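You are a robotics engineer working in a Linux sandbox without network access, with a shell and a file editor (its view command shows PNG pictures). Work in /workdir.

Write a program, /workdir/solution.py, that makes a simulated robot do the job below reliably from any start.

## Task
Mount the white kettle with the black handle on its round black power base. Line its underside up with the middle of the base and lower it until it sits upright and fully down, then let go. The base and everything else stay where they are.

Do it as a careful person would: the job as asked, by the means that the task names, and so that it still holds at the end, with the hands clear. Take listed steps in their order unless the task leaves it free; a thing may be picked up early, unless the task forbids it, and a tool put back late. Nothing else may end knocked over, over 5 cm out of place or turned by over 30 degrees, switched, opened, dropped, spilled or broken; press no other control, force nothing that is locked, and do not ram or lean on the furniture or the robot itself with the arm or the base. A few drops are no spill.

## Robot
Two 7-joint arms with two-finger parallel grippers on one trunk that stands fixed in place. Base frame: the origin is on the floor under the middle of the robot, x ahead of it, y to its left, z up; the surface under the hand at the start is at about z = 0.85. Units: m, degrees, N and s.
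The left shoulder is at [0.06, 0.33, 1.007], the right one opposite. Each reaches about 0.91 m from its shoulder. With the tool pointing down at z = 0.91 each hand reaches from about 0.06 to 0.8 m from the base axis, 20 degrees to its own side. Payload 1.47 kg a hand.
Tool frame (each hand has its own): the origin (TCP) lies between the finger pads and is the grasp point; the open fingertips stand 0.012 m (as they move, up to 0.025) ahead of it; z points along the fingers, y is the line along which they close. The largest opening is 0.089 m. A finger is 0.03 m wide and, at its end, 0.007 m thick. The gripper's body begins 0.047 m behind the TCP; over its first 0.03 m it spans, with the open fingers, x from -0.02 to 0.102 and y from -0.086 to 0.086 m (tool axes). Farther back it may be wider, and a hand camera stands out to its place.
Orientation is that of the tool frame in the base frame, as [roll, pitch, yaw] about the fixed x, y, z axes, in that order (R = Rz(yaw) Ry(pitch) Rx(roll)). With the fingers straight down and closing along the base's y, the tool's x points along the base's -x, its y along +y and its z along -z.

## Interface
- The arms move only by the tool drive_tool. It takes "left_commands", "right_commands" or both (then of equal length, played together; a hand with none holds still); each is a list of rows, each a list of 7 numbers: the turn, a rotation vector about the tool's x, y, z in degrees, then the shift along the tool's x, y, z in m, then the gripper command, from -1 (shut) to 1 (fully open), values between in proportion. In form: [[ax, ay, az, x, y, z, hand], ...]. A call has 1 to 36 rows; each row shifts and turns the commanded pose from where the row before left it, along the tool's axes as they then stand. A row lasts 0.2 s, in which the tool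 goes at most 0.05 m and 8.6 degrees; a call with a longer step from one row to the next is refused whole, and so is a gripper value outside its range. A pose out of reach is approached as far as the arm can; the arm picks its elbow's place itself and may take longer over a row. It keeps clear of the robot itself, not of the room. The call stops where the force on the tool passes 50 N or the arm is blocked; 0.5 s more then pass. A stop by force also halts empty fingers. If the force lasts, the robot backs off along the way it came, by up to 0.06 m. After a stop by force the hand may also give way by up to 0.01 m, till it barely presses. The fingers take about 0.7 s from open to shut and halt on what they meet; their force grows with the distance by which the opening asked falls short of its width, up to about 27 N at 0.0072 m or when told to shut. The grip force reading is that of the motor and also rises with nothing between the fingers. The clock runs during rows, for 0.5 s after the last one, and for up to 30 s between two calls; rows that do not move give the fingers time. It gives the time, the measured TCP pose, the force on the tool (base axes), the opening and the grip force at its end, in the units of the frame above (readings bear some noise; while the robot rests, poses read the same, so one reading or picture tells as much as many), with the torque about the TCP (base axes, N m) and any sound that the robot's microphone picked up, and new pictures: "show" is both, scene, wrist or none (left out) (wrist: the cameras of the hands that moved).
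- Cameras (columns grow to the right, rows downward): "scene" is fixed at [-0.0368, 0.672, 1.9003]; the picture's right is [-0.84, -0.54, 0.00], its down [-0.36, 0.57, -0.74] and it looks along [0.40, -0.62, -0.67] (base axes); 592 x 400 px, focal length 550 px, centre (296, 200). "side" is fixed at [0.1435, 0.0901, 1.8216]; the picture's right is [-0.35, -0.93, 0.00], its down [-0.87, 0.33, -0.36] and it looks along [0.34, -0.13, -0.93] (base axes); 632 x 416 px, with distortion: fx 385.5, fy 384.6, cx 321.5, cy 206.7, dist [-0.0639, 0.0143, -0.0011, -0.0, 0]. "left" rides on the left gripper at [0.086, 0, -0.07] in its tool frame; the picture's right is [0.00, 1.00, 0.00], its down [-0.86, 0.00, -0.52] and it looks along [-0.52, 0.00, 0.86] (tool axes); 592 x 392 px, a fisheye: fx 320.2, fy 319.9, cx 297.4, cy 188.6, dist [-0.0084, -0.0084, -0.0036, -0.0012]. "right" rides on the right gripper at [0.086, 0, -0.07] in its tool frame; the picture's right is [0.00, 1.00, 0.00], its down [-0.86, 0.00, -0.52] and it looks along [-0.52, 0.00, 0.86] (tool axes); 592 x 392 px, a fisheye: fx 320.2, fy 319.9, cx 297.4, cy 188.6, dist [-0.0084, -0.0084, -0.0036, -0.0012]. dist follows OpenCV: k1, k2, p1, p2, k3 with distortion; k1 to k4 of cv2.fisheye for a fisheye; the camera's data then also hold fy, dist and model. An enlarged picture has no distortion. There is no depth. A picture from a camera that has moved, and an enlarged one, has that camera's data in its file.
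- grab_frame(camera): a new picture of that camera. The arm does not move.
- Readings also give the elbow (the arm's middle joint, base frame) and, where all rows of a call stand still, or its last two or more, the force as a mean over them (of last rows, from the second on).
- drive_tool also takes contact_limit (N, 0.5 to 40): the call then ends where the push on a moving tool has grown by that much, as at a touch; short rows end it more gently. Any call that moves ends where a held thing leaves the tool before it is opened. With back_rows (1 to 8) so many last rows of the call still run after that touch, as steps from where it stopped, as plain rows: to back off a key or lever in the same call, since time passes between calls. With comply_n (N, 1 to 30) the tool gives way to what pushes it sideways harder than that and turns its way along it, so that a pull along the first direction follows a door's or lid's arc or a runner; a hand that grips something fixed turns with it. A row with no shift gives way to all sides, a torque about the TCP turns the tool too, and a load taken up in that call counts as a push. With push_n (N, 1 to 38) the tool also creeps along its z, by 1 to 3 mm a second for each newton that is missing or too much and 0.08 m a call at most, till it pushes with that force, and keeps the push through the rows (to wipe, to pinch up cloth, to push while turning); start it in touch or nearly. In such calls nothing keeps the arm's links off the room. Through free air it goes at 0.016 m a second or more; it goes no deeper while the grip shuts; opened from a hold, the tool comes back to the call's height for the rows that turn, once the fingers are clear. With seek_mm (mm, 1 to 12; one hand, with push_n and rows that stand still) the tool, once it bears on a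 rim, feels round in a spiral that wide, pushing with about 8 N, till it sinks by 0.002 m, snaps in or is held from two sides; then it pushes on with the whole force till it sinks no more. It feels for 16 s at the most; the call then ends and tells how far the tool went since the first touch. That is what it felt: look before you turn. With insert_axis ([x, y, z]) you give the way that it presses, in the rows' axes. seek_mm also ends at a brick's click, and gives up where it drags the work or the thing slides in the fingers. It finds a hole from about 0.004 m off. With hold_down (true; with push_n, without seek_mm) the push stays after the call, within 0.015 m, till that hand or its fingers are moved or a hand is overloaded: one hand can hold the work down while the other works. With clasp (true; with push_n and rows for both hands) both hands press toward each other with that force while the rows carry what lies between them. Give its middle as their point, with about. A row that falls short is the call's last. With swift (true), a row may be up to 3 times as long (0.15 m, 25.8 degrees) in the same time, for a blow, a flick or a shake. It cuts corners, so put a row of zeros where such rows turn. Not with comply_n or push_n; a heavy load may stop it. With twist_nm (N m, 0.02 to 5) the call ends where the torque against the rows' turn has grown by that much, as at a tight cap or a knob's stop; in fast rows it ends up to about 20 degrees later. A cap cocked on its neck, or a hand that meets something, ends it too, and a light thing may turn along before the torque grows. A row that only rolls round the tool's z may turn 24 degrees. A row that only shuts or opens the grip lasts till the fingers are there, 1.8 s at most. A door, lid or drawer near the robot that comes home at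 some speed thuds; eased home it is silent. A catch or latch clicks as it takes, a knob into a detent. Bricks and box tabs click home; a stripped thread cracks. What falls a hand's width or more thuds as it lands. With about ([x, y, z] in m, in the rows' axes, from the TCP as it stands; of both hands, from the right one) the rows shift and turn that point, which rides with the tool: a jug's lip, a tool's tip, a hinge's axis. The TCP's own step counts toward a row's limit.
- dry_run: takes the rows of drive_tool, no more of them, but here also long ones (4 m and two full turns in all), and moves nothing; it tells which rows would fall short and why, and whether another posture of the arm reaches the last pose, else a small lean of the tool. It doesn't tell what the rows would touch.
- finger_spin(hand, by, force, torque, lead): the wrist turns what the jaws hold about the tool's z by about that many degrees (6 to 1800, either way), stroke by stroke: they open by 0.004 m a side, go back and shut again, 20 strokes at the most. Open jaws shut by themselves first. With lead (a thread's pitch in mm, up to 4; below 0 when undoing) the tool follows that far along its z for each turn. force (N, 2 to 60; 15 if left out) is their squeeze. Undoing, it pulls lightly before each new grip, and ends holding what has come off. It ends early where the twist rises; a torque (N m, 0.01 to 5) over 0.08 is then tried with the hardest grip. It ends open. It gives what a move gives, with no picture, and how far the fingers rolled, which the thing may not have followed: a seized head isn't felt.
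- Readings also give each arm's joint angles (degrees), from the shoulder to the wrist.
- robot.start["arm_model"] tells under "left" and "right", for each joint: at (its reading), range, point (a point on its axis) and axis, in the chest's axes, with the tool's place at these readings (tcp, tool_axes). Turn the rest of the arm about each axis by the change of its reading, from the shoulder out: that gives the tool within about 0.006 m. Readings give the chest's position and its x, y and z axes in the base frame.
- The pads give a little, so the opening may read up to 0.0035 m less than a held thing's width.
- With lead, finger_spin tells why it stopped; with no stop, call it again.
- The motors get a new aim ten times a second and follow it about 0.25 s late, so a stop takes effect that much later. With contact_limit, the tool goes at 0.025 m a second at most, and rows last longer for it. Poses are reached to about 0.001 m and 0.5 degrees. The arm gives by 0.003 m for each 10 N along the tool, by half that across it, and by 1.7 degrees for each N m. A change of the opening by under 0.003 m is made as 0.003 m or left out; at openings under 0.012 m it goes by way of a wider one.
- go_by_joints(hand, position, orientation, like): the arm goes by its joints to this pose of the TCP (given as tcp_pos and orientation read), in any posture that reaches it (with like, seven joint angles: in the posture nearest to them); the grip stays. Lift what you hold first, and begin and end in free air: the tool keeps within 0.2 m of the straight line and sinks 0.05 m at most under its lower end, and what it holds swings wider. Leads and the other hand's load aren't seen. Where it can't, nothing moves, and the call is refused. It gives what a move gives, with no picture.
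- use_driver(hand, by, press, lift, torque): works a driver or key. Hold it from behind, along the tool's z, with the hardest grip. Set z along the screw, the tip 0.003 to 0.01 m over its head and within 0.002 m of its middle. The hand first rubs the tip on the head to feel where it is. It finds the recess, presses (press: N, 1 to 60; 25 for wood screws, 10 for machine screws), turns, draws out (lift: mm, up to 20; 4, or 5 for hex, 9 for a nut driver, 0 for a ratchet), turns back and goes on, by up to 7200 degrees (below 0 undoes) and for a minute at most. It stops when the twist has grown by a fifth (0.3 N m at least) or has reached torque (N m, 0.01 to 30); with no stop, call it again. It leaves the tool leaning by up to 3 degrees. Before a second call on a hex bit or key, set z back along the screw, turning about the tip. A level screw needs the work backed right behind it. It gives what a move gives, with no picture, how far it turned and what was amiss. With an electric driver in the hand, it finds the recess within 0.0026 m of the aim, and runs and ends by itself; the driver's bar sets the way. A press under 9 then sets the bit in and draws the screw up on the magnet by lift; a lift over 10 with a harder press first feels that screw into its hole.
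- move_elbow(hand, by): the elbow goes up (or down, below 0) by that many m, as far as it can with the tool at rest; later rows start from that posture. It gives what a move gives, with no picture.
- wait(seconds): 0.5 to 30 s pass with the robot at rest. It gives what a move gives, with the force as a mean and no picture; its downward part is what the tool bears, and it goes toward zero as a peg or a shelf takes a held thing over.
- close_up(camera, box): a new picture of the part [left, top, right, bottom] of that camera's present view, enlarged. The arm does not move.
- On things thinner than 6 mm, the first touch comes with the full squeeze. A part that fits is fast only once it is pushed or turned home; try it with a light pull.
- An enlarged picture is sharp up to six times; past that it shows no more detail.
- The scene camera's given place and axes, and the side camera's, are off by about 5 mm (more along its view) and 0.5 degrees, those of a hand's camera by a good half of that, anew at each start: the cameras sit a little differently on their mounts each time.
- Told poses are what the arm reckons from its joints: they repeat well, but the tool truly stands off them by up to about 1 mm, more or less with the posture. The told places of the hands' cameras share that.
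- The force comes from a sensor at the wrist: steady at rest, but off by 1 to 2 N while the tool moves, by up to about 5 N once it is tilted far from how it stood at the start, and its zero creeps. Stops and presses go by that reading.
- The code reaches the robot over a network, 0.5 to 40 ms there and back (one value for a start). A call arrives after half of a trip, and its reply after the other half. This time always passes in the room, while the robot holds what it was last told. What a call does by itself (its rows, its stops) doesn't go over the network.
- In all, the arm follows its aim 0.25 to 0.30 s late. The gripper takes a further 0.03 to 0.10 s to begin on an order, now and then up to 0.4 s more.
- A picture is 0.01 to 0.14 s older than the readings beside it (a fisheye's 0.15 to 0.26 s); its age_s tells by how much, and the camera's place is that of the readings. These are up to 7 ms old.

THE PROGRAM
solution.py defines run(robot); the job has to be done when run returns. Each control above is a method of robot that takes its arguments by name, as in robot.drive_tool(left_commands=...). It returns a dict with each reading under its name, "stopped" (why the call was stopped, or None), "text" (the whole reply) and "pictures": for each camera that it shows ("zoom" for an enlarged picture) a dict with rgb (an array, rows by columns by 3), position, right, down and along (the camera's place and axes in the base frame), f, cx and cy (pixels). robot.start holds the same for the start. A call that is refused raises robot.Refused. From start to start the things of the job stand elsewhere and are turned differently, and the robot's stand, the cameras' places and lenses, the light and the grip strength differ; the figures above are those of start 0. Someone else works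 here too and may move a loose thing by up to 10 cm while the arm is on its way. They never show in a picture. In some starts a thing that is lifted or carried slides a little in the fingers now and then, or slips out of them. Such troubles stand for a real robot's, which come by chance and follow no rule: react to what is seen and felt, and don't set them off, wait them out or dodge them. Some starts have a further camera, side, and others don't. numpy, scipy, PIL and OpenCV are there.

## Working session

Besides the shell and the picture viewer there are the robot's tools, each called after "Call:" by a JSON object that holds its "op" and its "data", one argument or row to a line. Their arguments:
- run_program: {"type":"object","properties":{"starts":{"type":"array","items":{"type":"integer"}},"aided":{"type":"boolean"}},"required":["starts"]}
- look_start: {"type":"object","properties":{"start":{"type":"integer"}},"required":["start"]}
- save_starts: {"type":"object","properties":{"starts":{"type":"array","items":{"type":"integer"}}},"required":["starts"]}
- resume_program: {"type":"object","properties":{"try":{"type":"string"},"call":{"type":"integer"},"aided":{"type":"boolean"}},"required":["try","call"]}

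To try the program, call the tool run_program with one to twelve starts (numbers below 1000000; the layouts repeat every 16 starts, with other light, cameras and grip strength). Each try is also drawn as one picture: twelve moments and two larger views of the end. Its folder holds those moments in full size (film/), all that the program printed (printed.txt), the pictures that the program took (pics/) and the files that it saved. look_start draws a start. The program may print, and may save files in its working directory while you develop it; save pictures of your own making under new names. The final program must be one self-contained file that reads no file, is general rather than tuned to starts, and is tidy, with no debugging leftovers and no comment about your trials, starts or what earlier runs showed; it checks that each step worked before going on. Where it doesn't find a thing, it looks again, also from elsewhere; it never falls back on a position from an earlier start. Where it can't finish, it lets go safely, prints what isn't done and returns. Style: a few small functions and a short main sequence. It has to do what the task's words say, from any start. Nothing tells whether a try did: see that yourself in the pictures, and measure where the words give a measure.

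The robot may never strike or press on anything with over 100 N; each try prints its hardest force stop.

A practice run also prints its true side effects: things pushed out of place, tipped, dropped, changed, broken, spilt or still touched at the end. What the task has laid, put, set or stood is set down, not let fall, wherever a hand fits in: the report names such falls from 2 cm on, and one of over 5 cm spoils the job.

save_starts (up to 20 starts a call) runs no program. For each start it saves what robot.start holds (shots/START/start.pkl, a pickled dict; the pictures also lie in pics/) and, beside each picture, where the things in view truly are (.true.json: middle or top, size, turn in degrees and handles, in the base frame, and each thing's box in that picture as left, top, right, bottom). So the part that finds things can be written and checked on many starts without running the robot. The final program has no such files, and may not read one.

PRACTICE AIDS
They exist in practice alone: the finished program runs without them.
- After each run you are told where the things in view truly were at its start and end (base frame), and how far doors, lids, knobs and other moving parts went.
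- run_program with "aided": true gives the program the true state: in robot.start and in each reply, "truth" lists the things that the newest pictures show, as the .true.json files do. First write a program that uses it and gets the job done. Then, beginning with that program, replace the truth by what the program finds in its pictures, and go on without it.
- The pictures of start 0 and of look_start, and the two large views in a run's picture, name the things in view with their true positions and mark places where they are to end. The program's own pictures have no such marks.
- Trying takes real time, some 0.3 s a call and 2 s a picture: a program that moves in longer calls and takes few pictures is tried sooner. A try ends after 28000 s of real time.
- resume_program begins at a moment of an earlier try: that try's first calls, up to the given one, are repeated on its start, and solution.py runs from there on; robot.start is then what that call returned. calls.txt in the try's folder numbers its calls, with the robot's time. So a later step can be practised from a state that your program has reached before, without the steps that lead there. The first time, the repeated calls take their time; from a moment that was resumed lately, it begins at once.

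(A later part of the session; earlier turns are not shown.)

```bash
cd /workdir && cat solution.py | sed -n 1,450p
```

```text
"""Mount the kettle on its power base.

One hand takes the upright of the handle from the side, with a finger through the
loop, so that the kettle stays level. The other hand's camera watches it. Kettle,
base and their tall neighbours are found by fitting their outlines to the pictures.
Poses are 4 x 4 matrices in the robot's base frame; lengths are in metres.
"""
import itertools

import cv2
import numpy as np
from scipy.spatial.transform import Rotation

OUTWARD = {"left": 1, "right": -1}
OTHER = {"left": "right", "right": "left"}
UP = np.array([0.0, 0.0, 1.0])
COUNTER_Z = 0.85
SEAT_HEIGHT = 0.016         # floor of the base's dish, over the counter
CARRY_HEIGHT = 0.042        # the kettle's foot on its way, over the counter
HAND_EYE = np.array([0.086, 0.0, -0.07])
EYE_SLANT = np.radians(31)  # between a hand camera's view and the fingers
BAR_POINT = np.array([0.127, 0.0, 0.105])  # where the handle is held, in the kettle's frame
BAR_LEAN = np.radians(2.5)
HOVER = (0.07, 0.16)        # back from the grip and over it: clear of the kettle's top
WAY_IN = [(0.07, 0.08), (0.07, 0.0), (0.0, 0.0)]
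SHUT, LOOSE, AJAR, WIDE = -1.0, -0.15, 0.05, 1.0


class Trouble(Exception):
    """A step did not work."""


# ---------------------------------------------------------------- geometry

def unit(v):
    return v / np.linalg.norm(v, axis=-1, keepdims=True)


def frame(position=(0, 0, 0), turn=(0, 0, 0)):
    """Pose, or stack of poses, from positions and rotation vectors."""
    position, turn = np.broadcast_arrays(np.asarray(position, float), np.asarray(turn, float))
    pose = np.tile(np.eye(4), position.shape[:-1] + (1, 1))
    pose[..., :3, :3] = Rotation.from_rotvec(turn.copy()).as_matrix()
    pose[..., :3, 3] = position
    return pose


def turn_of(matrix):
    return Rotation.from_matrix(matrix[..., :3, :3]).as_rotvec()


def yaw_of(pose):
    return np.arctan2(pose[1, 0], pose[0, 0])


def tilt_of(pose):
    return np.degrees(np.arccos(min(1.0, pose[2, 2])))


def gap(a, b):
    """Level distance between two poses."""
    return np.hypot(*(a[:2, 3] - b[:2, 3]))


def distance(a, b):
    return np.linalg.norm((a - b)[:3, 3])


def moved(pose, points):
    return points @ pose[:3, :3].T + pose[:3, 3]


def handle_grip(side, dip):
    """The tool's pose in the kettle's frame, coming at the handle from side +1 or -1 and from above."""
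    bar = np.array([-np.sin(BAR_LEAN), 0.0, np.cos(BAR_LEAN)])
    across = np.array([0.0, side, 0.0])
    z = np.cos(dip) * across - np.sin(dip) * bar
    x = np.sin(dip) * across + np.cos(dip) * bar
    grip = frame(BAR_POINT)
    grip[:3, :3] = np.column_stack([x, np.cross(z, x), z])
    return backed_off(grip, 0.008)


def backed_off(tool, back, up=0.0):
    return frame(up * UP) @ tool @ frame([0, 0, -back])


def viewing_pose(eye, target):
    """Tool pose that puts its camera at eye, with target in the picture just clear of the fingers."""
    ray = np.subtract(target, eye)
    pitch = np.arctan2(np.hypot(*ray[:2]), -ray[2]) - EYE_SLANT + np.radians(10)
    tool = frame(eye, np.arctan2(ray[1], ray[0]) * UP) @ frame(turn=[0, np.pi - pitch, 0])
    return tool @ frame(-HAND_EYE)


# ---------------------------------------------------------------- pictures

class View:
    """A picture, the camera that took it and the balls (x, y, z, radius) that may stand in its way."""

    def __init__(self, picture, screens):
        self.picture, self.screens = picture, screens
        self.eye = np.array(picture["position"])
        self.axes = np.array([picture[name] for name in ("right", "down", "along")])
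        grey = cv2.GaussianBlur(picture["rgb"].mean(2, dtype=np.float32), (0, 0), 0.7)
        self.light = np.sqrt(grey / np.percentile(grey, 95))
        self.faint = 3 * np.median(np.abs(np.diff(self.light[::2, ::2]))) + 0.02

    def pixels(self, points):
        picture, seen = self.picture, (points - self.eye) @ self.axes.T
        flat = seen[..., :2] / np.maximum(seen[..., 2:], 1e-3)
        if picture.get("model") == "fisheye":
            slope = np.linalg.norm(flat, axis=-1, keepdims=True) + 1e-9
            angle = np.arctan(slope)
            flat *= angle * np.polyval([*picture["dist"][::-1], 1], angle ** 2) / slope
        return flat * (picture["f"], picture.get("fy", picture["f"])) + (picture["cx"], picture["cy"])

    def sample(self, points):
        """Brightness at a two-dimensional array of points; NaN outside the picture."""
        return cv2.remap(self.light, self.pixels(points).astype(np.float32), None, cv2.INTER_LINEAR, borderValue=np.nan)


def circle(radius, height, count=60):
    angle = np.linspace(0, 2 * np.pi, count, endpoint=False)
    return on_axis(radius, angle, height)


def on_axis(radius, angle, height):
    return np.stack(np.broadcast_arrays(radius * np.cos(angle), radius * np.sin(angle), height), -1)


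def polyline(corners, count):
    corners = np.array(corners)
    run = np.append(0, np.linalg.norm(np.diff(corners, axis=0), axis=1).cumsum())
    return np.column_stack([np.interp(np.linspace(0, run[-1], count), run, column) for column in corners.T])


def edge(line, eye, thickness=0.0):
    """Points of a line that has its dark side on the left, each with the way across to that side."""
    across = unit(np.cross(np.gradient(line, axis=0), line - eye))
    return np.hstack([line - thickness * across, across])


def balls_of(centres, radii):
    return np.column_stack([centres, np.broadcast_to(radii, len(centres))])


def screened(points, eye, balls):
    """Which points lie behind one of the balls."""
    ray, to_ball = unit(eye - points)[:, None], balls[:, :3] - points[:, None]
    along = (to_ball * ray).sum(2, keepdims=True).clip(0)
    return (np.linalg.norm(to_ball - along * ray, axis=2) < balls[:, 3]).any(1)


# ---------------------------------------------------------------- outlines

FOOT_RADIUS, BODY_TOP, BODY_TAPER, HANDLE_RADIUS = 0.075, 0.197, 0.112, 0.0106
HANDLE = polyline([[0.065, 0, 0.18], [0.1, 0, 0.1825], [0.112, 0, 0.1755], [0.121, 0, 0.161], [0.124, 0, 0.118],
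                   [0.126, 0, 0.068], [0.1175, 0, 0.0535], [0.1, 0, 0.045], [0.081, 0, 0.041]], 36)
GAUGE = moved(frame(turn=np.radians(-102) * UP), polyline(
    [[0.0767, 0.012, 0.037], [0.065, 0.012, 0.146], [0.065, -0.012, 0.146], [0.0767, -0.012, 0.037]], 28))
SPOUT = polyline([[-0.048, 0.027, 0.199], [-0.066, 0.014, 0.199], [-0.0745, 0.004, 0.199],
                  [-0.0745, -0.004, 0.199], [-0.066, -0.014, 0.199], [-0.048, -0.027, 0.199]], 24)


def body_radius(height):
    return 0.082 - BODY_TAPER * height


def kettle_edges(eye):
    """The kettle's flanks, foot, lid, gauge and handle, as far as they show from an eye in its own frame."""
    bearing, heights = np.arctan2(eye[1], eye[0]), np.linspace(0.03, 0.175, 24)
    radii = body_radius(heights)
    spread = np.arccos(np.clip(body_radius(eye[2]) / np.hypot(*eye[:2]), -1, 1))
    front = bearing + np.radians(np.linspace(-80, 80, 36))
    lines = [on_axis(radii, bearing - spread, heights), on_axis(radii, bearing + spread, heights)[::-1],
             on_axis(0.0787, front[::-1], 0.0193), on_axis(0.0584, front[np.cos(front) > -0.82], 0.1988), SPOUT]
    lines += [GAUGE] * int(unit(GAUGE[:, :2].mean(0)) @ unit(eye - GAUGE.mean(0))[:2] > 0.2)
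    edges = np.vstack([edge(line, eye) for line in lines]
                      + [edge(line, eye, HANDLE_RADIUS) for line in (HANDLE, HANDLE[::-1])])
    points = edges[:, :3]
    x, y, z = (points + unit(eye - points) * np.linspace(0.004, 0.2, 30)[:, None, None]).T
    behind_body = ((np.hypot(x, y) < body_radius(z) - 0.0015) & (z < BODY_TOP)).any(1)
    return edges[~behind_body & ~screened(points, eye, balls_of(HANDLE, HANDLE_RADIUS - 0.001))]


def kettle_balls(kettle):
    heights = np.linspace(0.03, 0.18, 6)
    return balls_of(moved(kettle, heights[:, None] * UP), body_radius(heights))


def base_edges(eye):
    """The base's rim and the groove inside it."""
    bearing = np.arctan2(eye[1], eye[0])
    groove = on_axis(0.0785, bearing + np.radians(np.linspace(80, 280, 50)), 0.019)
    return np.vstack([edge(circle(0.09, 0.0245, 90)[::-1], eye), edge(groove, eye)])


def seek_edges(view, pose, outline, reach):
    """Seek the outline's edges within reach: their points, ways across, offsets and clearness (0 to 1)."""
    edges = outline(moved(np.linalg.inv(pose), view.eye))
    points, across = moved(pose, edges[:, :3]), edges[:, 3:] @ pose[:3, :3].T
    offsets = np.arange(-reach, reach + 1e-6, 0.0004)
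    line = points[:, None] + offsets[:, None] * across[:, None]
    drop = view.sample(line - 0.001 * across[:, None]) - view.sample(line + 0.001 * across[:, None])
    shown = ~np.isnan(drop).any(1) & ~screened(points, view.eye, view.screens)
    drop = drop[shown]
    peak = (drop >= np.roll(drop, 1, 1)) & (drop >= np.roll(drop, -1, 1)) & (np.abs(offsets) < reach - 0.0003)
    clear = np.where(peak, drop.clip(0) ** 2 / (drop ** 2 + view.faint ** 2), 0)
    best = (clear * (1 - 0.5 * (offsets / reach) ** 2)).argmax(1)
    return points[shown], across[shown], offsets[best], clear[np.arange(len(best)), best]


def deviation(pose, guess):
    return np.append((pose - guess)[:3, 3], turn_of(pose @ np.linalg.inv(guess)))


def nudged(pose, step):
    return frame(pose[:3, 3] + step[:3], step[3:]) @ frame(turn=turn_of(pose))


def refine(view, pose, guess, outline, slack):
    """Pull the outline from pose onto the picture's edges, against springs toward guess."""
    for reach in (0.012, 0.009, 0.006, 0.004, 0.004, 0.004):
        points, across, offset, clear = seek_edges(view, pose, outline, reach)
        jac = np.hstack([across, np.cross(points - pose[:3, 3], across)])
        springs, step = np.diag(slack ** -2), np.zeros(6)
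        for spread in reach * np.array([1, 0.7, 0.5, 0.35, 0.25]):
            weighted = jac.T * clear / (1 + ((offset - jac @ step) / spread) ** 2) ** 2 / (reach / 2) ** 2
            step = np.linalg.solve(weighted @ jac + springs, weighted @ offset - springs @ deviation(pose, guess))
        pose = nudged(pose, step)
    return pose


def support(view, pose, outline, blur=0.0015):
    """By how many points the outline is better borne out by the picture than a chance one."""
    *_, offset, clear = seek_edges(view, pose, outline, 0.0025 + blur)
    return (clear * np.exp(-(offset / blur) ** 2) - 0.2).sum()


def fit(view, guess, outline, slack):
    """The pose near guess that suits the picture best; slack is the likely error of guess in shift and turn."""
    slack = np.array(slack)
    steps = np.vstack([np.zeros(6), np.random.default_rng(0).normal(0, slack, (15, 6))])
    poses = [refine(view, nudged(guess, step), guess, outline, slack) for step in steps]
    scores = [support(view, pose, outline) - 0.5 * np.sum((deviation(pose, guess) / slack) ** 2) for pose in poses]
    return poses[np.argmax(scores)], max(scores)


def fit_any_yaw(views, guess, slack):
    """Fit the kettle to several pictures without knowing where its handle points."""
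    poses = [fit(view, guess, kettle_edges, slack)[0] for view in views]
    poses = [pose @ frame(turn=-yaw_of(pose) * UP) for pose in poses]
    turns = frame(turn=np.radians(np.arange(0, 360, 3))[:, None] * UP)
    scores = [[support(view, pose @ turn, kettle_edges, 0.003) for turn in turns] for view, pose in zip(views, poses)]
    turn = turns[np.sum(scores, 0).argmax()]
    return [fit(view, pose @ turn, kettle_edges, slack) for view, pose in zip(views, poses)]


CELL = 0.003
GRID = np.stack(np.meshgrid(np.arange(0.1, 1.05, CELL), np.arange(-0.6, 0.6, CELL)), -1)


def ring_scores(view, radius, height):
    """How much of a level circle of this size shows round each point of GRID."""
    light = view.sample(np.dstack([GRID, np.full(GRID.shape[:2], COUNTER_Z + height)]))
    slope = np.nan_to_num(cv2.Sobel(light, -1, 1, 0) + 1j * cv2.Sobel(light, -1, 0, 1))
    grain = slope ** 2 / (np.abs(slope) ** 2 + 0.1 ** 2)
    span = CELL * np.arange(-int(radius / CELL) - 4, int(radius / CELL) + 5)
    spoke = span + 1j * span[:, None]
    ring = np.exp(-((np.abs(spoke) - radius) / 0.004) ** 2)
    ring = np.exp(2j * np.angle(spoke)) * ring / ring.sum()
    scores = sum(cv2.filter2D(part(grain).astype(float), -1, part(ring)) for part in (np.real, np.imag))
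    return cv2.dilate(scores, np.ones((3, 3)))


def find_rings(views, radius, height, count):
    """The likeliest places of such a circle, as (score, x, y)."""
    scores = cv2.GaussianBlur(np.mean([ring_scores(view, radius, height) for view in views], 0), (0, 0), 1)
    peaks = scores == cv2.dilate(scores, np.ones((15, 15)))
    found = np.column_stack([scores[peaks], GRID[peaks]])
    return found[np.argsort(-found[:, 0])[:count]]


BEARINGS = np.radians(np.arange(0, 360, 5))


def cord_scores(view, base):
    """The contrast of the clearest straight line across the base's dish, on each of the sides in BEARINGS."""
    out = np.arange(0.03, 0.071, 0.001)[:, None]
    along = np.sqrt(0.074 ** 2 - out ** 2).clip(max=0.04) * np.linspace(-1, 1, 40)
    inner, outer = (np.stack(np.broadcast_arrays(x, along, 0.019), -1) for x in (out - 0.004, out))
    scores = []
    for side in base @ frame(turn=BEARINGS[:, None] * UP):
        contrast = (view.sample(moved(side, outer)) + 0.02) / (view.sample(moved(side, inner)) + 0.02)
        scores.append(np.abs(np.log(np.median(contrast, 1))).max())
    return np.nan_to_num(scores)

# ---------------------------------------------------------------- arms and routes

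class Arm:
    """Kinematics of one arm, for many postures at once."""

    RADII = np.array([70, 65, 70, 95, 65, 60, 50, 50, 60, 65, 55, 55, 30, 30]) / 1000

    def __init__(self, start, hand):
        model, self.outward = start["arm_model"][hand], OUTWARD[hand]
        chest = np.array(start["chest position"])
        self.zero = np.radians(model["at"])
        self.low, self.high = np.radians(model["range"]).T
        self.points = np.array(model["point"]) + chest
        self.axes = unit(np.array(model["axis"]))
        self.tool = frame(model["tcp"] + chest, turn_of(np.array(model["tool_axes"]).T))

    def forward(self, q):
        """Tool poses, and each joint's place and axis."""
        pose, points, axes = np.tile(np.eye(4), (len(q), 1, 1)), [], []
        for point, axis, angle in zip(self.points, self.axes, (q - self.zero).T):
            points.append(pose[:, :3, :3] @ point + pose[:, :3, 3])
            axes.append(pose[:, :3, :3] @ axis)
            pose = pose @ frame(point, angle[:, None] * axis) @ frame(-point)
        return pose @ self.tool, np.stack(points, 1), np.stack(axes, 1)

    def solve(self, goal, q, rounds):
        """Postures near q for the goal poses, and how far each falls short."""
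        for _ in range(rounds):
            tool, points, axes = self.forward(q)
            error = np.hstack([(goal - tool)[:, :3, 3], 0.3 * turn_of(goal @ np.linalg.inv(tool))])
            jac = np.concatenate([np.cross(axes, tool[:, None, :3, 3] - points), 0.3 * axes], 2)
            step = (jac @ np.linalg.solve(jac.swapaxes(1, 2) @ jac + 1e-4 * np.eye(6), error[..., None]))[..., 0]
            step /= np.maximum(1, np.abs(step).max(1, keepdims=True) / 0.4)
            q = np.clip(q + step, self.low, self.high)
        return q, np.linalg.norm(error, axis=1)

    def postures(self, goal, now):
        """A spread of postures that reach the goal."""
        seeds = np.random.default_rng(0).uniform(self.low, self.high, (200, 7))
        q, short = self.solve(goal, np.vstack([now, seeds]), 40)
        return q[short < 1e-3]

    def balls(self, q):
        """Centres of balls of RADII that cover the arm, from the shoulder to the fingers."""
        tool, points, axes = self.forward(q)
        shoulder, elbow, wrist = points[:, 0], points[:, 3], points[:, 4]
        _, a2, _, a4, a5, a6, _ = self.outward * axes.swapaxes(0, 1)
        links = [shoulder, shoulder - 0.085 * a2, (shoulder + elbow) / 2 - 0.03 * a2, elbow - 0.04 * a4,
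                 wrist + 0.26 * a5, wrist + 0.17 * a5, wrist + 0.09 * a5 + 0.07 * a6, wrist + 0.07 * a6, wrist]
        hand = [[0, 0, -0.24], [0, 0, -0.15], [0, 0, -0.07], HAND_EYE, [0, 0, 0]]
        return np.stack(links + [tool[:, :3, :3] @ p + tool[:, :3, 3] for p in hand], 1)


# Balls round the kettle's body, the fingers at its handle, the handle's foot and the switch.
LOAD_CENTRES = np.array([[0, 0, 0.06], [0, 0, 0.14], [0.125, 0, 0.1], [0.12, 0, 0.05], [0.055, -0.1, 0.02]])
LOAD_RADII = np.array([0.08, 0.075, 0.045, 0.02, 0.018])


def crowding(room):
    """Cost of the room left (in m, any number of values per posture) falling under 5 cm."""
    return (np.clip(0.05 - room, 0, None) ** 2).reshape(len(room), -1).max(1) / 0.05 ** 2


def room_between(centres, radii, other_centres, other_radii):
    return np.linalg.norm(centres[:, :, None] - other_centres[:, None], axis=-1) - radii[:, None] - other_radii


def room_to_posts(centres, radii, posts):
    """Room between balls and upright cylinders (x, y, radius, top)."""
    posts = np.array(posts)
    aside = np.linalg.norm(centres[:, :, None, :2] - posts[:, :2], axis=-1) - posts[:, 2]
    above = centres[:, :, None, 2] - posts[:, 3]
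    inside = np.maximum(aside, above).clip(max=0)
    return np.hypot(aside.clip(0), above.clip(0)) + inside - radii[:, None]


def posture_cost(rig, hand, q, posts):
    """How near postures come to joint stops, the robot itself, the furniture and the posts."""
    arm, radii = rig.arms[hand], Arm.RADII
    balls = arm.balls(q)
    others = rig.balls(OTHER[hand])
    camera_mast, own_foot = (-0.085, 0, 0.04, 2.0), (*arm.points[0, :2], 0.07, 1.04)
    under_cupboard = np.maximum(0.64 - balls[..., 0], 1.45 - balls[..., 2]) - radii
    rooms = [0.12 * np.minimum(q - arm.low, arm.high - q),
             0.2 * (q[:, 3] - np.radians(28)),
             balls[:, 3, 2] - 1.10,
             balls[:, 4:12, 2] - radii[4:12] - 0.90,
             under_cupboard,
             0.68 - np.abs(balls[..., 1]) - radii,
             room_to_posts(balls, radii, posts + [camera_mast]),
             room_to_posts(balls[:, 6:], radii[6:], [own_foot]),
             room_between(balls[:, 6:], radii[6:], balls[:, :3], radii[:3]),
             room_between(balls, radii, others[None], radii)]
    return sum(crowding(room) for room in rooms)


def swing_cost(rig, hand, q, posts):
    """Cost of going by the joints from the present posture to each of q."""
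    now = rig.joints(hand)
    costs = [posture_cost(rig, hand, now + t * (q - now), posts) for t in np.linspace(0.1, 1, 10)]
    return np.max(costs, 0) + 0.02 * np.abs(q - now).sum(1)


def curved_routes(arm, kettle, base, grip, shapes):
    """Kettle poses (step, route) to the base for random bends, final headings and timings of the turn; their effort."""
    bend, slant, timing = shapes
    start, end = (np.append(pose[:2, 3], COUNTER_Z + CARRY_HEIGHT) for pose in (kettle, base))
    via = (start + end) / 2 + 0.7 * bend[:, None] * np.cross(UP, end - start)
    reach = np.arctan2(*(end - arm.points[0])[1::-1])
    heading = np.arctan2(*(kettle @ grip)[1::-1, 2])
    turn = (reach - heading + np.pi) % (2 * np.pi) - np.pi + np.radians(65) * slant
    routes = [frame((1 - t) ** 2 * start + 2 * t * (1 - t) * via + t ** 2 * end,
                    (yaw_of(kettle) + turn * t ** (1.6 ** timing))[:, None] * UP) for t in np.linspace(0, 1, 21)]
    return np.array(routes), 0.1 * np.abs(turn) + 0.1 * bend ** 2


def route_cost(rig, hand, q, routes, grip, posts):
    """How tight each route gets for the arm and its load, at the worst and on the whole."""
    arm, costs = rig.arms[hand], []
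    wall = routes[-1, 0, 0, 3] + 0.08  # it may stand right behind the base
    for poses in routes:
        before = q
        q, short = arm.solve(poses @ grip, q, 4)
        load = LOAD_CENTRES @ poses[:, :3, :3].swapaxes(1, 2) + poses[:, None, :3, 3]
        to_load = room_between(arm.balls(q)[:, :10], Arm.RADII[:10], load[:, :2], 0.08)
        costs.append(posture_cost(rig, hand, q, posts) + crowding(to_load) + 20 * (short > 0.002)
                     + 2 * crowding(room_to_posts(load, LOAD_RADII, posts) - 0.01)
                     + 10 * crowding(0.05 + wall - load[..., 0] - LOAD_RADII)
                     + crowding(0.1 - 0.25 * np.abs(q - before)))
    return 0.7 * np.max(costs, 0) + 0.3 * np.mean(costs, 0)


def plan_carry(rig, hand, q, kettle, base, grip, posts):
    """The carry from one of the postures q that best bears small errors: (cost, index in q, kettle poses)."""
    rng = np.random.default_rng(0)
    routes, effort = curved_routes(rig.arms[hand], kettle, base, grip, rng.uniform(-1, 1, (3, 800)))
    picks = np.arange(len(effort)) % len(q)
    good = np.argsort(route_cost(rig, hand, q[picks], routes, grip, posts) + effort)[:30]
    trials = good.repeat(10)
    shaken = grip @ frame(*rng.normal(0, [[[0.004]], [[0.025]]], (2, len(trials), 3)))
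    costs = route_cost(rig, hand, q[picks[trials]], routes[:, trials], shaken, posts)
    costs = costs.reshape(-1, 10).mean(1) + effort[good]
    best = good[costs.argmin()]
    return costs.min(), picks[best], routes[:, best]


def plan_pick(rig, hand, grip, kettle, base, posts):
    """Cost of doing the job with this hand from this side of the handle, and the posture to begin in."""
    arm = rig.arms[hand]
    first = q = arm.postures(backed_off(kettle @ grip, *HOVER), rig.joints(hand))
    if not len(q):
        return np.inf, None
```

```bash
cd /workdir && cat solution.py | sed -n 450,880p
```

```text
        return np.inf, None
    cost = swing_cost(rig, hand, q, posts + [kettle_post(kettle)])
    for back, up in WAY_IN:
        q, short = arm.solve(backed_off(kettle @ grip, back, up), q, 5)
        cost = np.maximum(cost, posture_cost(rig, hand, q, posts) + 20 * (short > 0.002))
    good = np.argsort(cost)[:25]
    good = good[cost[good] < cost.min() + 0.5]
    carry_cost, index, _ = plan_carry(rig, hand, q[good], kettle, base, grip, posts)
    return carry_cost + cost[good[index]], first[good[index]]


def kettle_post(kettle):
    return (*kettle[:2, 3], 0.09, kettle[2, 3] + 0.22)


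# ---------------------------------------------------------------- the robot

class Rig:
    """The robot with its latest readings."""

    def __init__(self, robot):
        self.robot, self.state = robot, robot.start
        self.arms = {hand: Arm(robot.start, hand) for hand in OTHER}
        self.jaws = dict.fromkeys(OTHER, WIDE)

    def tool(self, hand):
        turn = Rotation.from_euler("xyz", self.state[hand + "_orientation"], degrees=True)
        return frame(self.state[hand + "_tcp_pos"], turn.as_rotvec())

    def joints(self, hand):
        return np.radians(self.state[hand + "_joint angles"])

    def balls(self, hand):
        return self.arms[hand].balls(self.joints(hand)[None])[0]

    def rest(self):
        self.state = self.robot.wait(seconds=0.5)

    def drive(self, hand, rows, **limits):
        """Play rows of six numbers; tells why they stopped short, if they did."""
        for i in range(0, len(rows), 36):
            commands = [[*map(float, row), self.jaws[hand]] for row in rows[i:i + 36]]
            self.state = self.robot.drive_tool(**{hand + "_commands": commands}, **limits)
            if self.state["stopped"]:
                return self.state["stopped"]
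        return None

    def follow(self, hand, goals, step=0.03, **limits):
        """Go straight from goal pose to goal pose; tells why it stopped short, if it did."""
        rows = []
        for here, goal in zip([self.tool(hand)] + goals, goals):
            change = np.linalg.inv(here) @ goal
            turn, shift = turn_of(change), change[:3, 3]
            count = int(max(np.linalg.norm(shift) / step, np.linalg.norm(turn) / 0.1)) + 1
            rows += [np.append(np.degrees(turn), shift @ frame(turn=turn * i / count)[:3, :3]) / count
                     for i in range(count)]
        stop = self.drive(hand, rows, **limits)
        if not stop and distance(self.tool(hand), goals[-1]) > 0.02:
            return "out of reach"
        return stop

    def set_jaws(self, hand, opening):
        self.jaws[hand] = opening
        self.drive(hand, np.zeros((6, 6)))

    def swing(self, hand, posture):
        """Go by the joints to a posture; tells whether the arm got there."""
        goal = self.arms[hand].forward(posture[None])[0][0]
        angles = Rotation.from_matrix(goal[:3, :3]).as_euler("xyz", degrees=True)
        try:
            self.state = self.robot.go_by_joints(hand=hand, position=goal[:3, 3].tolist(),
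                                                 orientation=angles.tolist(), like=np.degrees(posture).tolist())
        except self.robot.Refused:
            return False
        return not self.state["stopped"]

    def look(self, hand):
        self.rest()
        half = self.state[hand + "_gripper_width"] / 2 + 0.008
        fingers = moved(self.tool(hand), np.array([[0, y, z] for y in (-half, half) for z in (-0.045, -0.025, -0.005)]))
        screens = np.vstack([balls_of(fingers, 0.016), balls_of(self.balls(OTHER[hand]), 0.85 * Arm.RADII)])
        return View(self.robot.grab_frame(camera=hand)["pictures"][hand], screens)

    def look_at(self, hand, target):
        """Turn the hand about its camera toward a point, and look."""
        self.follow(hand, [viewing_pose(moved(self.tool(hand), HAND_EYE), target)])
        return self.look(hand)

    def zoom(self, hand, view, target, radius):
        """Enlarge what lies round a point in the hand's present view."""
        middle, half = view.pixels(target), view.picture["f"] * radius / np.linalg.norm(target - view.eye)
        box = np.clip([middle - half, middle + half], 0, view.light.shape[::-1]).astype(int)
        if (box[1] - box[0]).min() < half:
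            return view
        return View(self.robot.close_up(camera=hand, box=box.ravel().tolist())["pictures"]["zoom"], view.screens)


# ---------------------------------------------------------------- finding things

SURE = 25  # support that tells a thing from a chance likeness
STANDING = (0.01, 0.01, 0.004, 0.03, 0.03, 0.06)
RESTING = (0.008, 0.008, 0.0003, 0.025, 0.025, 0.06)
HANGING = (0.008, 0.008, 0.012, 0.05, 0.05, 0.08)
LYING = (0.012, 0.012, 0.0003, 0.015, 0.015, 0.3)
# Rounds of lookouts for the left camera, first from the front and then from the side; the right one mirrors them.
LOOKOUTS = [[(0.14, 0.2, 1.33), (0.34, 0.5, 1.35)], [(0.2, 0.28, 1.35), (0.29, 0.45, 1.36)]]
# Jug, bowl and pot: radius and height of the brim, then of the room that each takes up.
NEIGHBOURS = [(0.06, 0.145, 0.08, 0.145), (0.075, 0.068, 0.075, 0.068), (0.118, 0.19, 0.15, 0.23)]


def middle_of(kettle):
    return kettle[:3, 3] + 0.11 * UP


def at_height(pose, height):
    return frame((COUNTER_Z + height - pose[2, 3]) * UP) @ pose


def go_to_lookout(rig, hand, eye, target):
    """Rise over everything that stands on the counter, then swing the camera to the eye."""
    if rig.tool(hand)[2, 3] < 1.2:
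        rig.follow(hand, [at_height(rig.tool(hand), 0.37)])
    q = rig.arms[hand].postures(viewing_pose(np.multiply(eye, [1, OUTWARD[hand], 1]), target), rig.joints(hand))
    costs = swing_cost(rig, hand, q, [(0.6, 0, 0.42, 1.1)]) if len(q) else []
    if not any(rig.swing(hand, q[i]) for i in np.argsort(costs)[:3]):
        raise Trouble(f"the {hand} hand did not reach its lookout")


def find_kettle(rig, views, present):
    rings = [(*ring, height) for height in (0, SEAT_HEIGHT) for ring in find_rings(views, 0.062, BODY_TOP + height, 2)]
    for _, x, y, height in sorted(rings, reverse=True):
        guess = frame([x, y, COUNTER_Z + height])
        zooms = [rig.zoom(hand, view, middle_of(guess), 0.2) for hand, view in present.items()]
        kettle, score = max(fit_any_yaw(zooms, guess, STANDING), key=lambda found: found[1])
        if score > 2 * SURE:
            return at_height(kettle, height)
    raise Trouble("the kettle was not found")


def fit_base(rig, hand, view, guess, kettle):
    """The base's pose, its support and the cord scores of its dish."""
    zoom = rig.zoom(hand, view, guess[:3, 3], 0.16)
    zoom.screens = np.vstack([zoom.screens, kettle_balls(kettle)])
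    base, score = fit(zoom, guess, base_edges, LYING)
    return frame(base[:3, 3]), score, cord_scores(zoom, base @ frame(turn=-yaw_of(base) * UP))


class Scene:
    """Where the kettle, the base and their tall neighbours were last seen."""

    def __init__(self):
        self.kettle, self.posts = None, []
        self.bases = {}   # as each hand's camera has it, since every camera errs in its own way
        self.cord = None  # the side of the dish on which the base's cord lies, if it lies there

    def survey(self, rig, eyes):
        views = []
        for eye in eyes:
            for hand in OTHER:
                go_to_lookout(rig, hand, eye, (0.53, 0, 0.88))
            present = {hand: rig.look(hand) for hand in OTHER}
            views += present.values()
        self.kettle = find_kettle(rig, views, present)
        hidden = any(gap(self.kettle, base) < 0.1 for base in self.bases.values())
        if not self.find_base(rig, views, present) and not hidden:
            raise Trouble("the base was not found")
        self.posts = [(x, y, room, COUNTER_Z + top) for radius, height, room, top in NEIGHBOURS
                      for score, x, y in find_rings(views, radius, height, 1) if score > 0.3]

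    def find_base(self, rig, views, present):
        """Search the counter for the base; tells whether it is in sight."""
        for _, x, y in find_rings(views, 0.089, 0.023, 4):
            guess = frame([x, y, COUNTER_Z])
            if gap(guess, self.kettle) < 0.04:
                continue
            fits = {hand: fit_base(rig, hand, view, guess, self.kettle) for hand, view in present.items()}
            fits = {hand: found for hand, found in fits.items() if found[1] > SURE}
            if fits:
                self.bases = {hand: (fits.get(hand) or fits[OTHER[hand]])[0] for hand in OTHER}
                cords = np.prod([found[2] for found in fits.values()], 0) ** (1 / len(fits))
                self.cord = on_axis(1, BEARINGS[cords.argmax()], 0) if cords.max() > 0.28 else None
                return True
        return False

    def follow_base(self, rig, hand, view):
        """Look at the base again, unless the kettle hides it."""
        old, screens = self.bases[hand], np.vstack([view.screens, kettle_balls(self.kettle)])
        if screened(moved(old, circle(0.09, 0.023)), view.eye, screens).mean() > 0.25:
            return
        base, score, _ = fit_base(rig, hand, view, old, self.kettle)
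        if score > SURE:
            self.bases = {name: pose + base - old for name, pose in self.bases.items()}
        elif not self.find_base(rig, [view], {hand: view}):
            raise Trouble("the base is not where it was")

    def inspect(self, rig, eye):
        """Look at the mounted kettle from both sides; tells what is still wrong, if anything."""
        seen = {}
        for hand in OTHER:
            go_to_lookout(rig, hand, eye, middle_of(self.kettle))
        for hand in OTHER:
            zoom = rig.zoom(hand, rig.look(hand), middle_of(self.kettle), 0.19)
            seen[hand], score = fit(zoom, at_height(self.kettle, SEAT_HEIGHT + 0.001), kettle_edges, RESTING)
            if score < SURE:
                raise Trouble("the kettle is not where it was set down")
        self.kettle = nudged(seen["left"], deviation(seen["right"], seen["left"]) / 2)
        if gap(self.kettle, sum(self.bases.values()) / 2) > 0.012:
            return "the kettle is not in the middle of the base"
        if tilt_of(self.kettle) > 1.5:
            self.cord = -unit(self.kettle[:3, 2] * [1, 1, 0])
            return "the kettle does not sit level"
        return None


# ---------------------------------------------------------------- the job

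# How the kettle may move in the fingers: not at all, sliding down, or tipping about the grip.
SLIPS = np.array([frame(BAR_POINT - drop * UP, [0, tip, 0]) @ frame(-BAR_POINT)
                  for drop, tip in [(0, 0), (0.015, 0), (0.03, 0), (0.01, -0.16), (0.01, 0.12)]])


class Hold:
    """One hand at the kettle's handle, and the other one's camera on the kettle."""

    def __init__(self, rig, scene, hand, grip):
        self.rig, self.scene, self.hand, self.watcher = rig, scene, hand, OTHER[hand]
        self.grip = self.first_grip = grip
        self.rise = 0.0  # how much too high the watcher sees the kettle
        self.way_back = []

    @property
    def base(self):
        return self.scene.bases[self.watcher]

    def pose(self):
        return self.rig.tool(self.hand) @ np.linalg.inv(self.grip)

    def opening(self):
        return self.rig.state[self.hand + "_gripper_width"]

    def load(self):
        return -self.rig.state[self.hand + "_force"][2]

    def gripping(self):
        return self.rig.jaws[self.hand] == SHUT and self.opening() > 0.017

    def slipping(self):
        """Whether the handle has pried the fingers apart or slid far."""
        return self.opening() > 0.027 or distance(self.grip, self.first_grip) > 0.022

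    def move(self, kettle_poses, step=0.005, **limits):
        return self.rig.follow(self.hand, [pose @ self.grip for pose in kettle_poses], step, **limits)

    def watch(self, guesses, slack):
        """See how the kettle lies in the hand now, favouring the first guess; gives the view."""
        view = self.rig.look_at(self.watcher, middle_of(guesses[0]))
        if not self.gripping() or self.opening() > 0.036:
            raise Trouble("the handle is not held")
        zoom = self.rig.zoom(self.watcher, view, middle_of(guesses[0]), 0.19)
        for widening in (1, 2.5):
            fits = [fit(zoom, guess, kettle_edges, np.multiply(slack, widening)) for guess in guesses]
            kettle, score = max(fits, key=lambda found: found[1] + 10 * (found is fits[0]))
            if score > SURE:
                self.scene.kettle, self.grip = kettle, np.linalg.inv(kettle) @ self.rig.tool(self.hand)
                return view
        raise Trouble("the kettle is not seen in the hand")

    def watch_resting(self):
        """Likewise, knowing that the lowest point of its foot is on the floor of the dish."""
        slant = np.radians(max(0, tilt_of(self.pose()) - 0.7))
        self.watch([at_height(self.pose(), SEAT_HEIGHT + FOOT_RADIUS * np.sin(slant))], RESTING)

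    def close(self):
        """Grip the handle's upright."""
        standing = self.scene.kettle
        self.rig.set_jaws(self.hand, SHUT)
        self.watch([self.pose()], STANDING)
        self.first_grip, self.rise = self.grip, self.pose()[2, 3] - standing[2, 3]

    def lower(self, depth):
        """Lower the kettle till it rests on something; tells whether it does."""
        return self.move([frame(-depth * UP) @ self.pose()], step=0.0015, contact_limit=5)

    def touch_down(self):
        """Lower the kettle onto the base and see where it rests."""
        if not self.lower(self.pose()[2, 3] - COUNTER_Z - SEAT_HEIGHT + 0.012):
            raise Trouble("the kettle did not meet the base")
        self.watch_resting()

    def release(self):
        """Set the kettle down if it still hangs, open the fingers and draw them out of the handle."""
        if self.gripping():
            if self.way_back:
                self.move(self.way_back, contact_limit=8)
            self.lower(0.07)
        clear = backed_off(self.rig.tool(self.hand), 0.07)
        for opening in (LOOSE, LOOSE, AJAR, AJAR):
            self.rig.set_jaws(self.hand, opening)
            if not self.rig.follow(self.hand, [clear], 0.005, contact_limit=8):
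                return
        raise Trouble("the fingers are caught in the handle")


def choose_grip(rig, scene, tried):
    """The hand, grip and first posture with the most room all the way; steep and untried grips are preferred."""
    plans, failed = [], [choice for choice, kettle in tried if gap(kettle, scene.kettle) < 0.02]
    for choice in itertools.product(OTHER, (-1, 1), (30, 38, 45)):
        hand, side, dip = choice
        grip = handle_grip(side, np.radians(dip))
        cost, posture = plan_pick(rig, hand, grip, scene.kettle, scene.bases[hand], scene.posts)
        plans.append((cost - 0.01 * dip + 0.3 * failed.count(choice), choice, grip, posture))
    cost, choice, grip, posture = min(plans, key=lambda plan: plan[0])
    if cost > 10:
        raise Trouble("no hand gets to the handle")
    tried.append((choice, scene.kettle))
    return choice[0], grip, posture


def approach(rig, scene, hand, grip, posture):
    """Come down beside the handle and put one of the open fingers through its loop."""
    if not rig.swing(hand, posture):
        raise Trouble("the hand did not get over the handle")
    rig.set_jaws(hand, AJAR)
    for back, up in WAY_IN:
        confirm_kettle(rig, scene, hand)
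        before, goal = rig.tool(hand), backed_off(scene.kettle @ grip, back, up)
        if rig.follow(hand, [goal], 0.005, contact_limit=5) and distance(rig.tool(hand), goal) > 0.006:
            rig.follow(hand, [before], 0.01)
            raise Trouble("the hand met something on its way to the handle")
    return Hold(rig, scene, hand, grip)


def confirm_kettle(rig, scene, hand):
    kettle, score = fit(rig.look(hand), scene.kettle, kettle_edges, STANDING)
    if score < SURE or gap(kettle, scene.kettle) > 0.02:
        raise Trouble("the kettle has been moved")
    scene.kettle = at_height(kettle, scene.kettle[2, 3] - COUNTER_Z)


def carry(hold):
    """Lift the kettle and take it over the base in short legs, making up for any slide in the fingers."""
    rig, scene, hand = hold.rig, hold.scene, hold.hand
    start = at_height(hold.pose(), CARRY_HEIGHT + hold.rise)
    hold.move([start])
    for _ in range(12):
        scene.follow_base(rig, hold.watcher, hold.watch(hold.pose() @ SLIPS, HANGING))
        if hold.slipping() and gap(scene.kettle, start) < gap(scene.kettle, hold.base):
            raise Trouble("the handle slipped in the fingers")
        cost, _, route = plan_carry(rig, hand, rig.joints(hand)[None], scene.kettle, hold.base, hold.grip, scene.posts)
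        route = frame(hold.rise * UP) @ route
        away = np.array([np.linalg.norm(deviation(pose, route[0]) * [1, 1, 0, 0, 0, 0.15]) for pose in route])
        if away[-1] < 0.03:
            hold.way_back = []
            return
        if cost > 10:
            break
        hold.way_back.insert(0, route[0])
        hold.move(route[np.maximum.accumulate(away) < 0.12], contact_limit=5)
    raise Trouble("the way to the base is blocked")


def upright(kettle, place):
    return frame(place, yaw_of(kettle) * UP)


def line_up(hold):
    """Lower the kettle into the middle of the base; where it lands aside, raise it a little and correct."""
    for _ in range(5):
        raised = max(hold.pose()[2, 3], COUNTER_Z + SEAT_HEIGHT + 0.013)
        hold.move([at_height(hold.pose(), raised - COUNTER_Z)])
        hold.move([upright(hold.pose(), [*hold.base[:2, 3], raised])], contact_limit=5)
        hold.touch_down()
        if gap(hold.pose(), hold.base) < 0.003 and tilt_of(hold.pose()) < 2.5:
            return


def slide_in(hold, way):
    """Bring the foot in at a slant, so that its edge pushes a cord that lies in the dish out of the way."""
    def slanted(short, lift):
        toe = hold.base[:3, 3] + (FOOT_RADIUS - short) * way + (SEAT_HEIGHT + lift) * UP
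        slant = np.radians(5.5) * np.sqrt(max(short, 0) / 0.03)
        return frame(toe, slant * np.cross(UP, way)) @ upright(hold.pose(), -FOOT_RADIUS * way)

    hold.move([slanted(0.035, 0.015)], contact_limit=5)
    weight = hold.load()
    hold.touch_down()
    for short in (0.024, 0.016, 0.01, 0.006, 0.003, 0.001, -0.001, -0.002, -0.002):
        hold.move([slanted(short, 0.0005)], step=0.002, contact_limit=12)
        if hold.load() > weight - 2:
            hold.lower(0.01)
        hold.watch_resting()


def mount(rig, scene, tried):
    hold = approach(rig, scene, *choose_grip(rig, scene, tried))
    try:
        hold.close()
        carry(hold)
        if scene.cord is None:
            line_up(hold)
        else:
            slide_in(hold, scene.cord)
    finally:
        hold.release()


def run(robot):
    rig, scene, tried, lost = Rig(robot), Scene(), [], True
    for attempt in range(8):
        eyes = LOOKOUTS[attempt % 2] if lost else eyes
        try:
            if lost:
                scene.survey(rig, eyes)
            mount(rig, scene, tried)
            fault, lost = scene.inspect(rig, eyes[-1]), False
        except (Trouble, robot.Refused) as trouble:
            fault, lost = trouble, True
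        if not fault:
            print("The kettle sits on its base.")
            return
        print(f"Attempt {attempt + 1}: {fault}.")
    print("Not done: the kettle does not sit upright and fully down on its base.")
```

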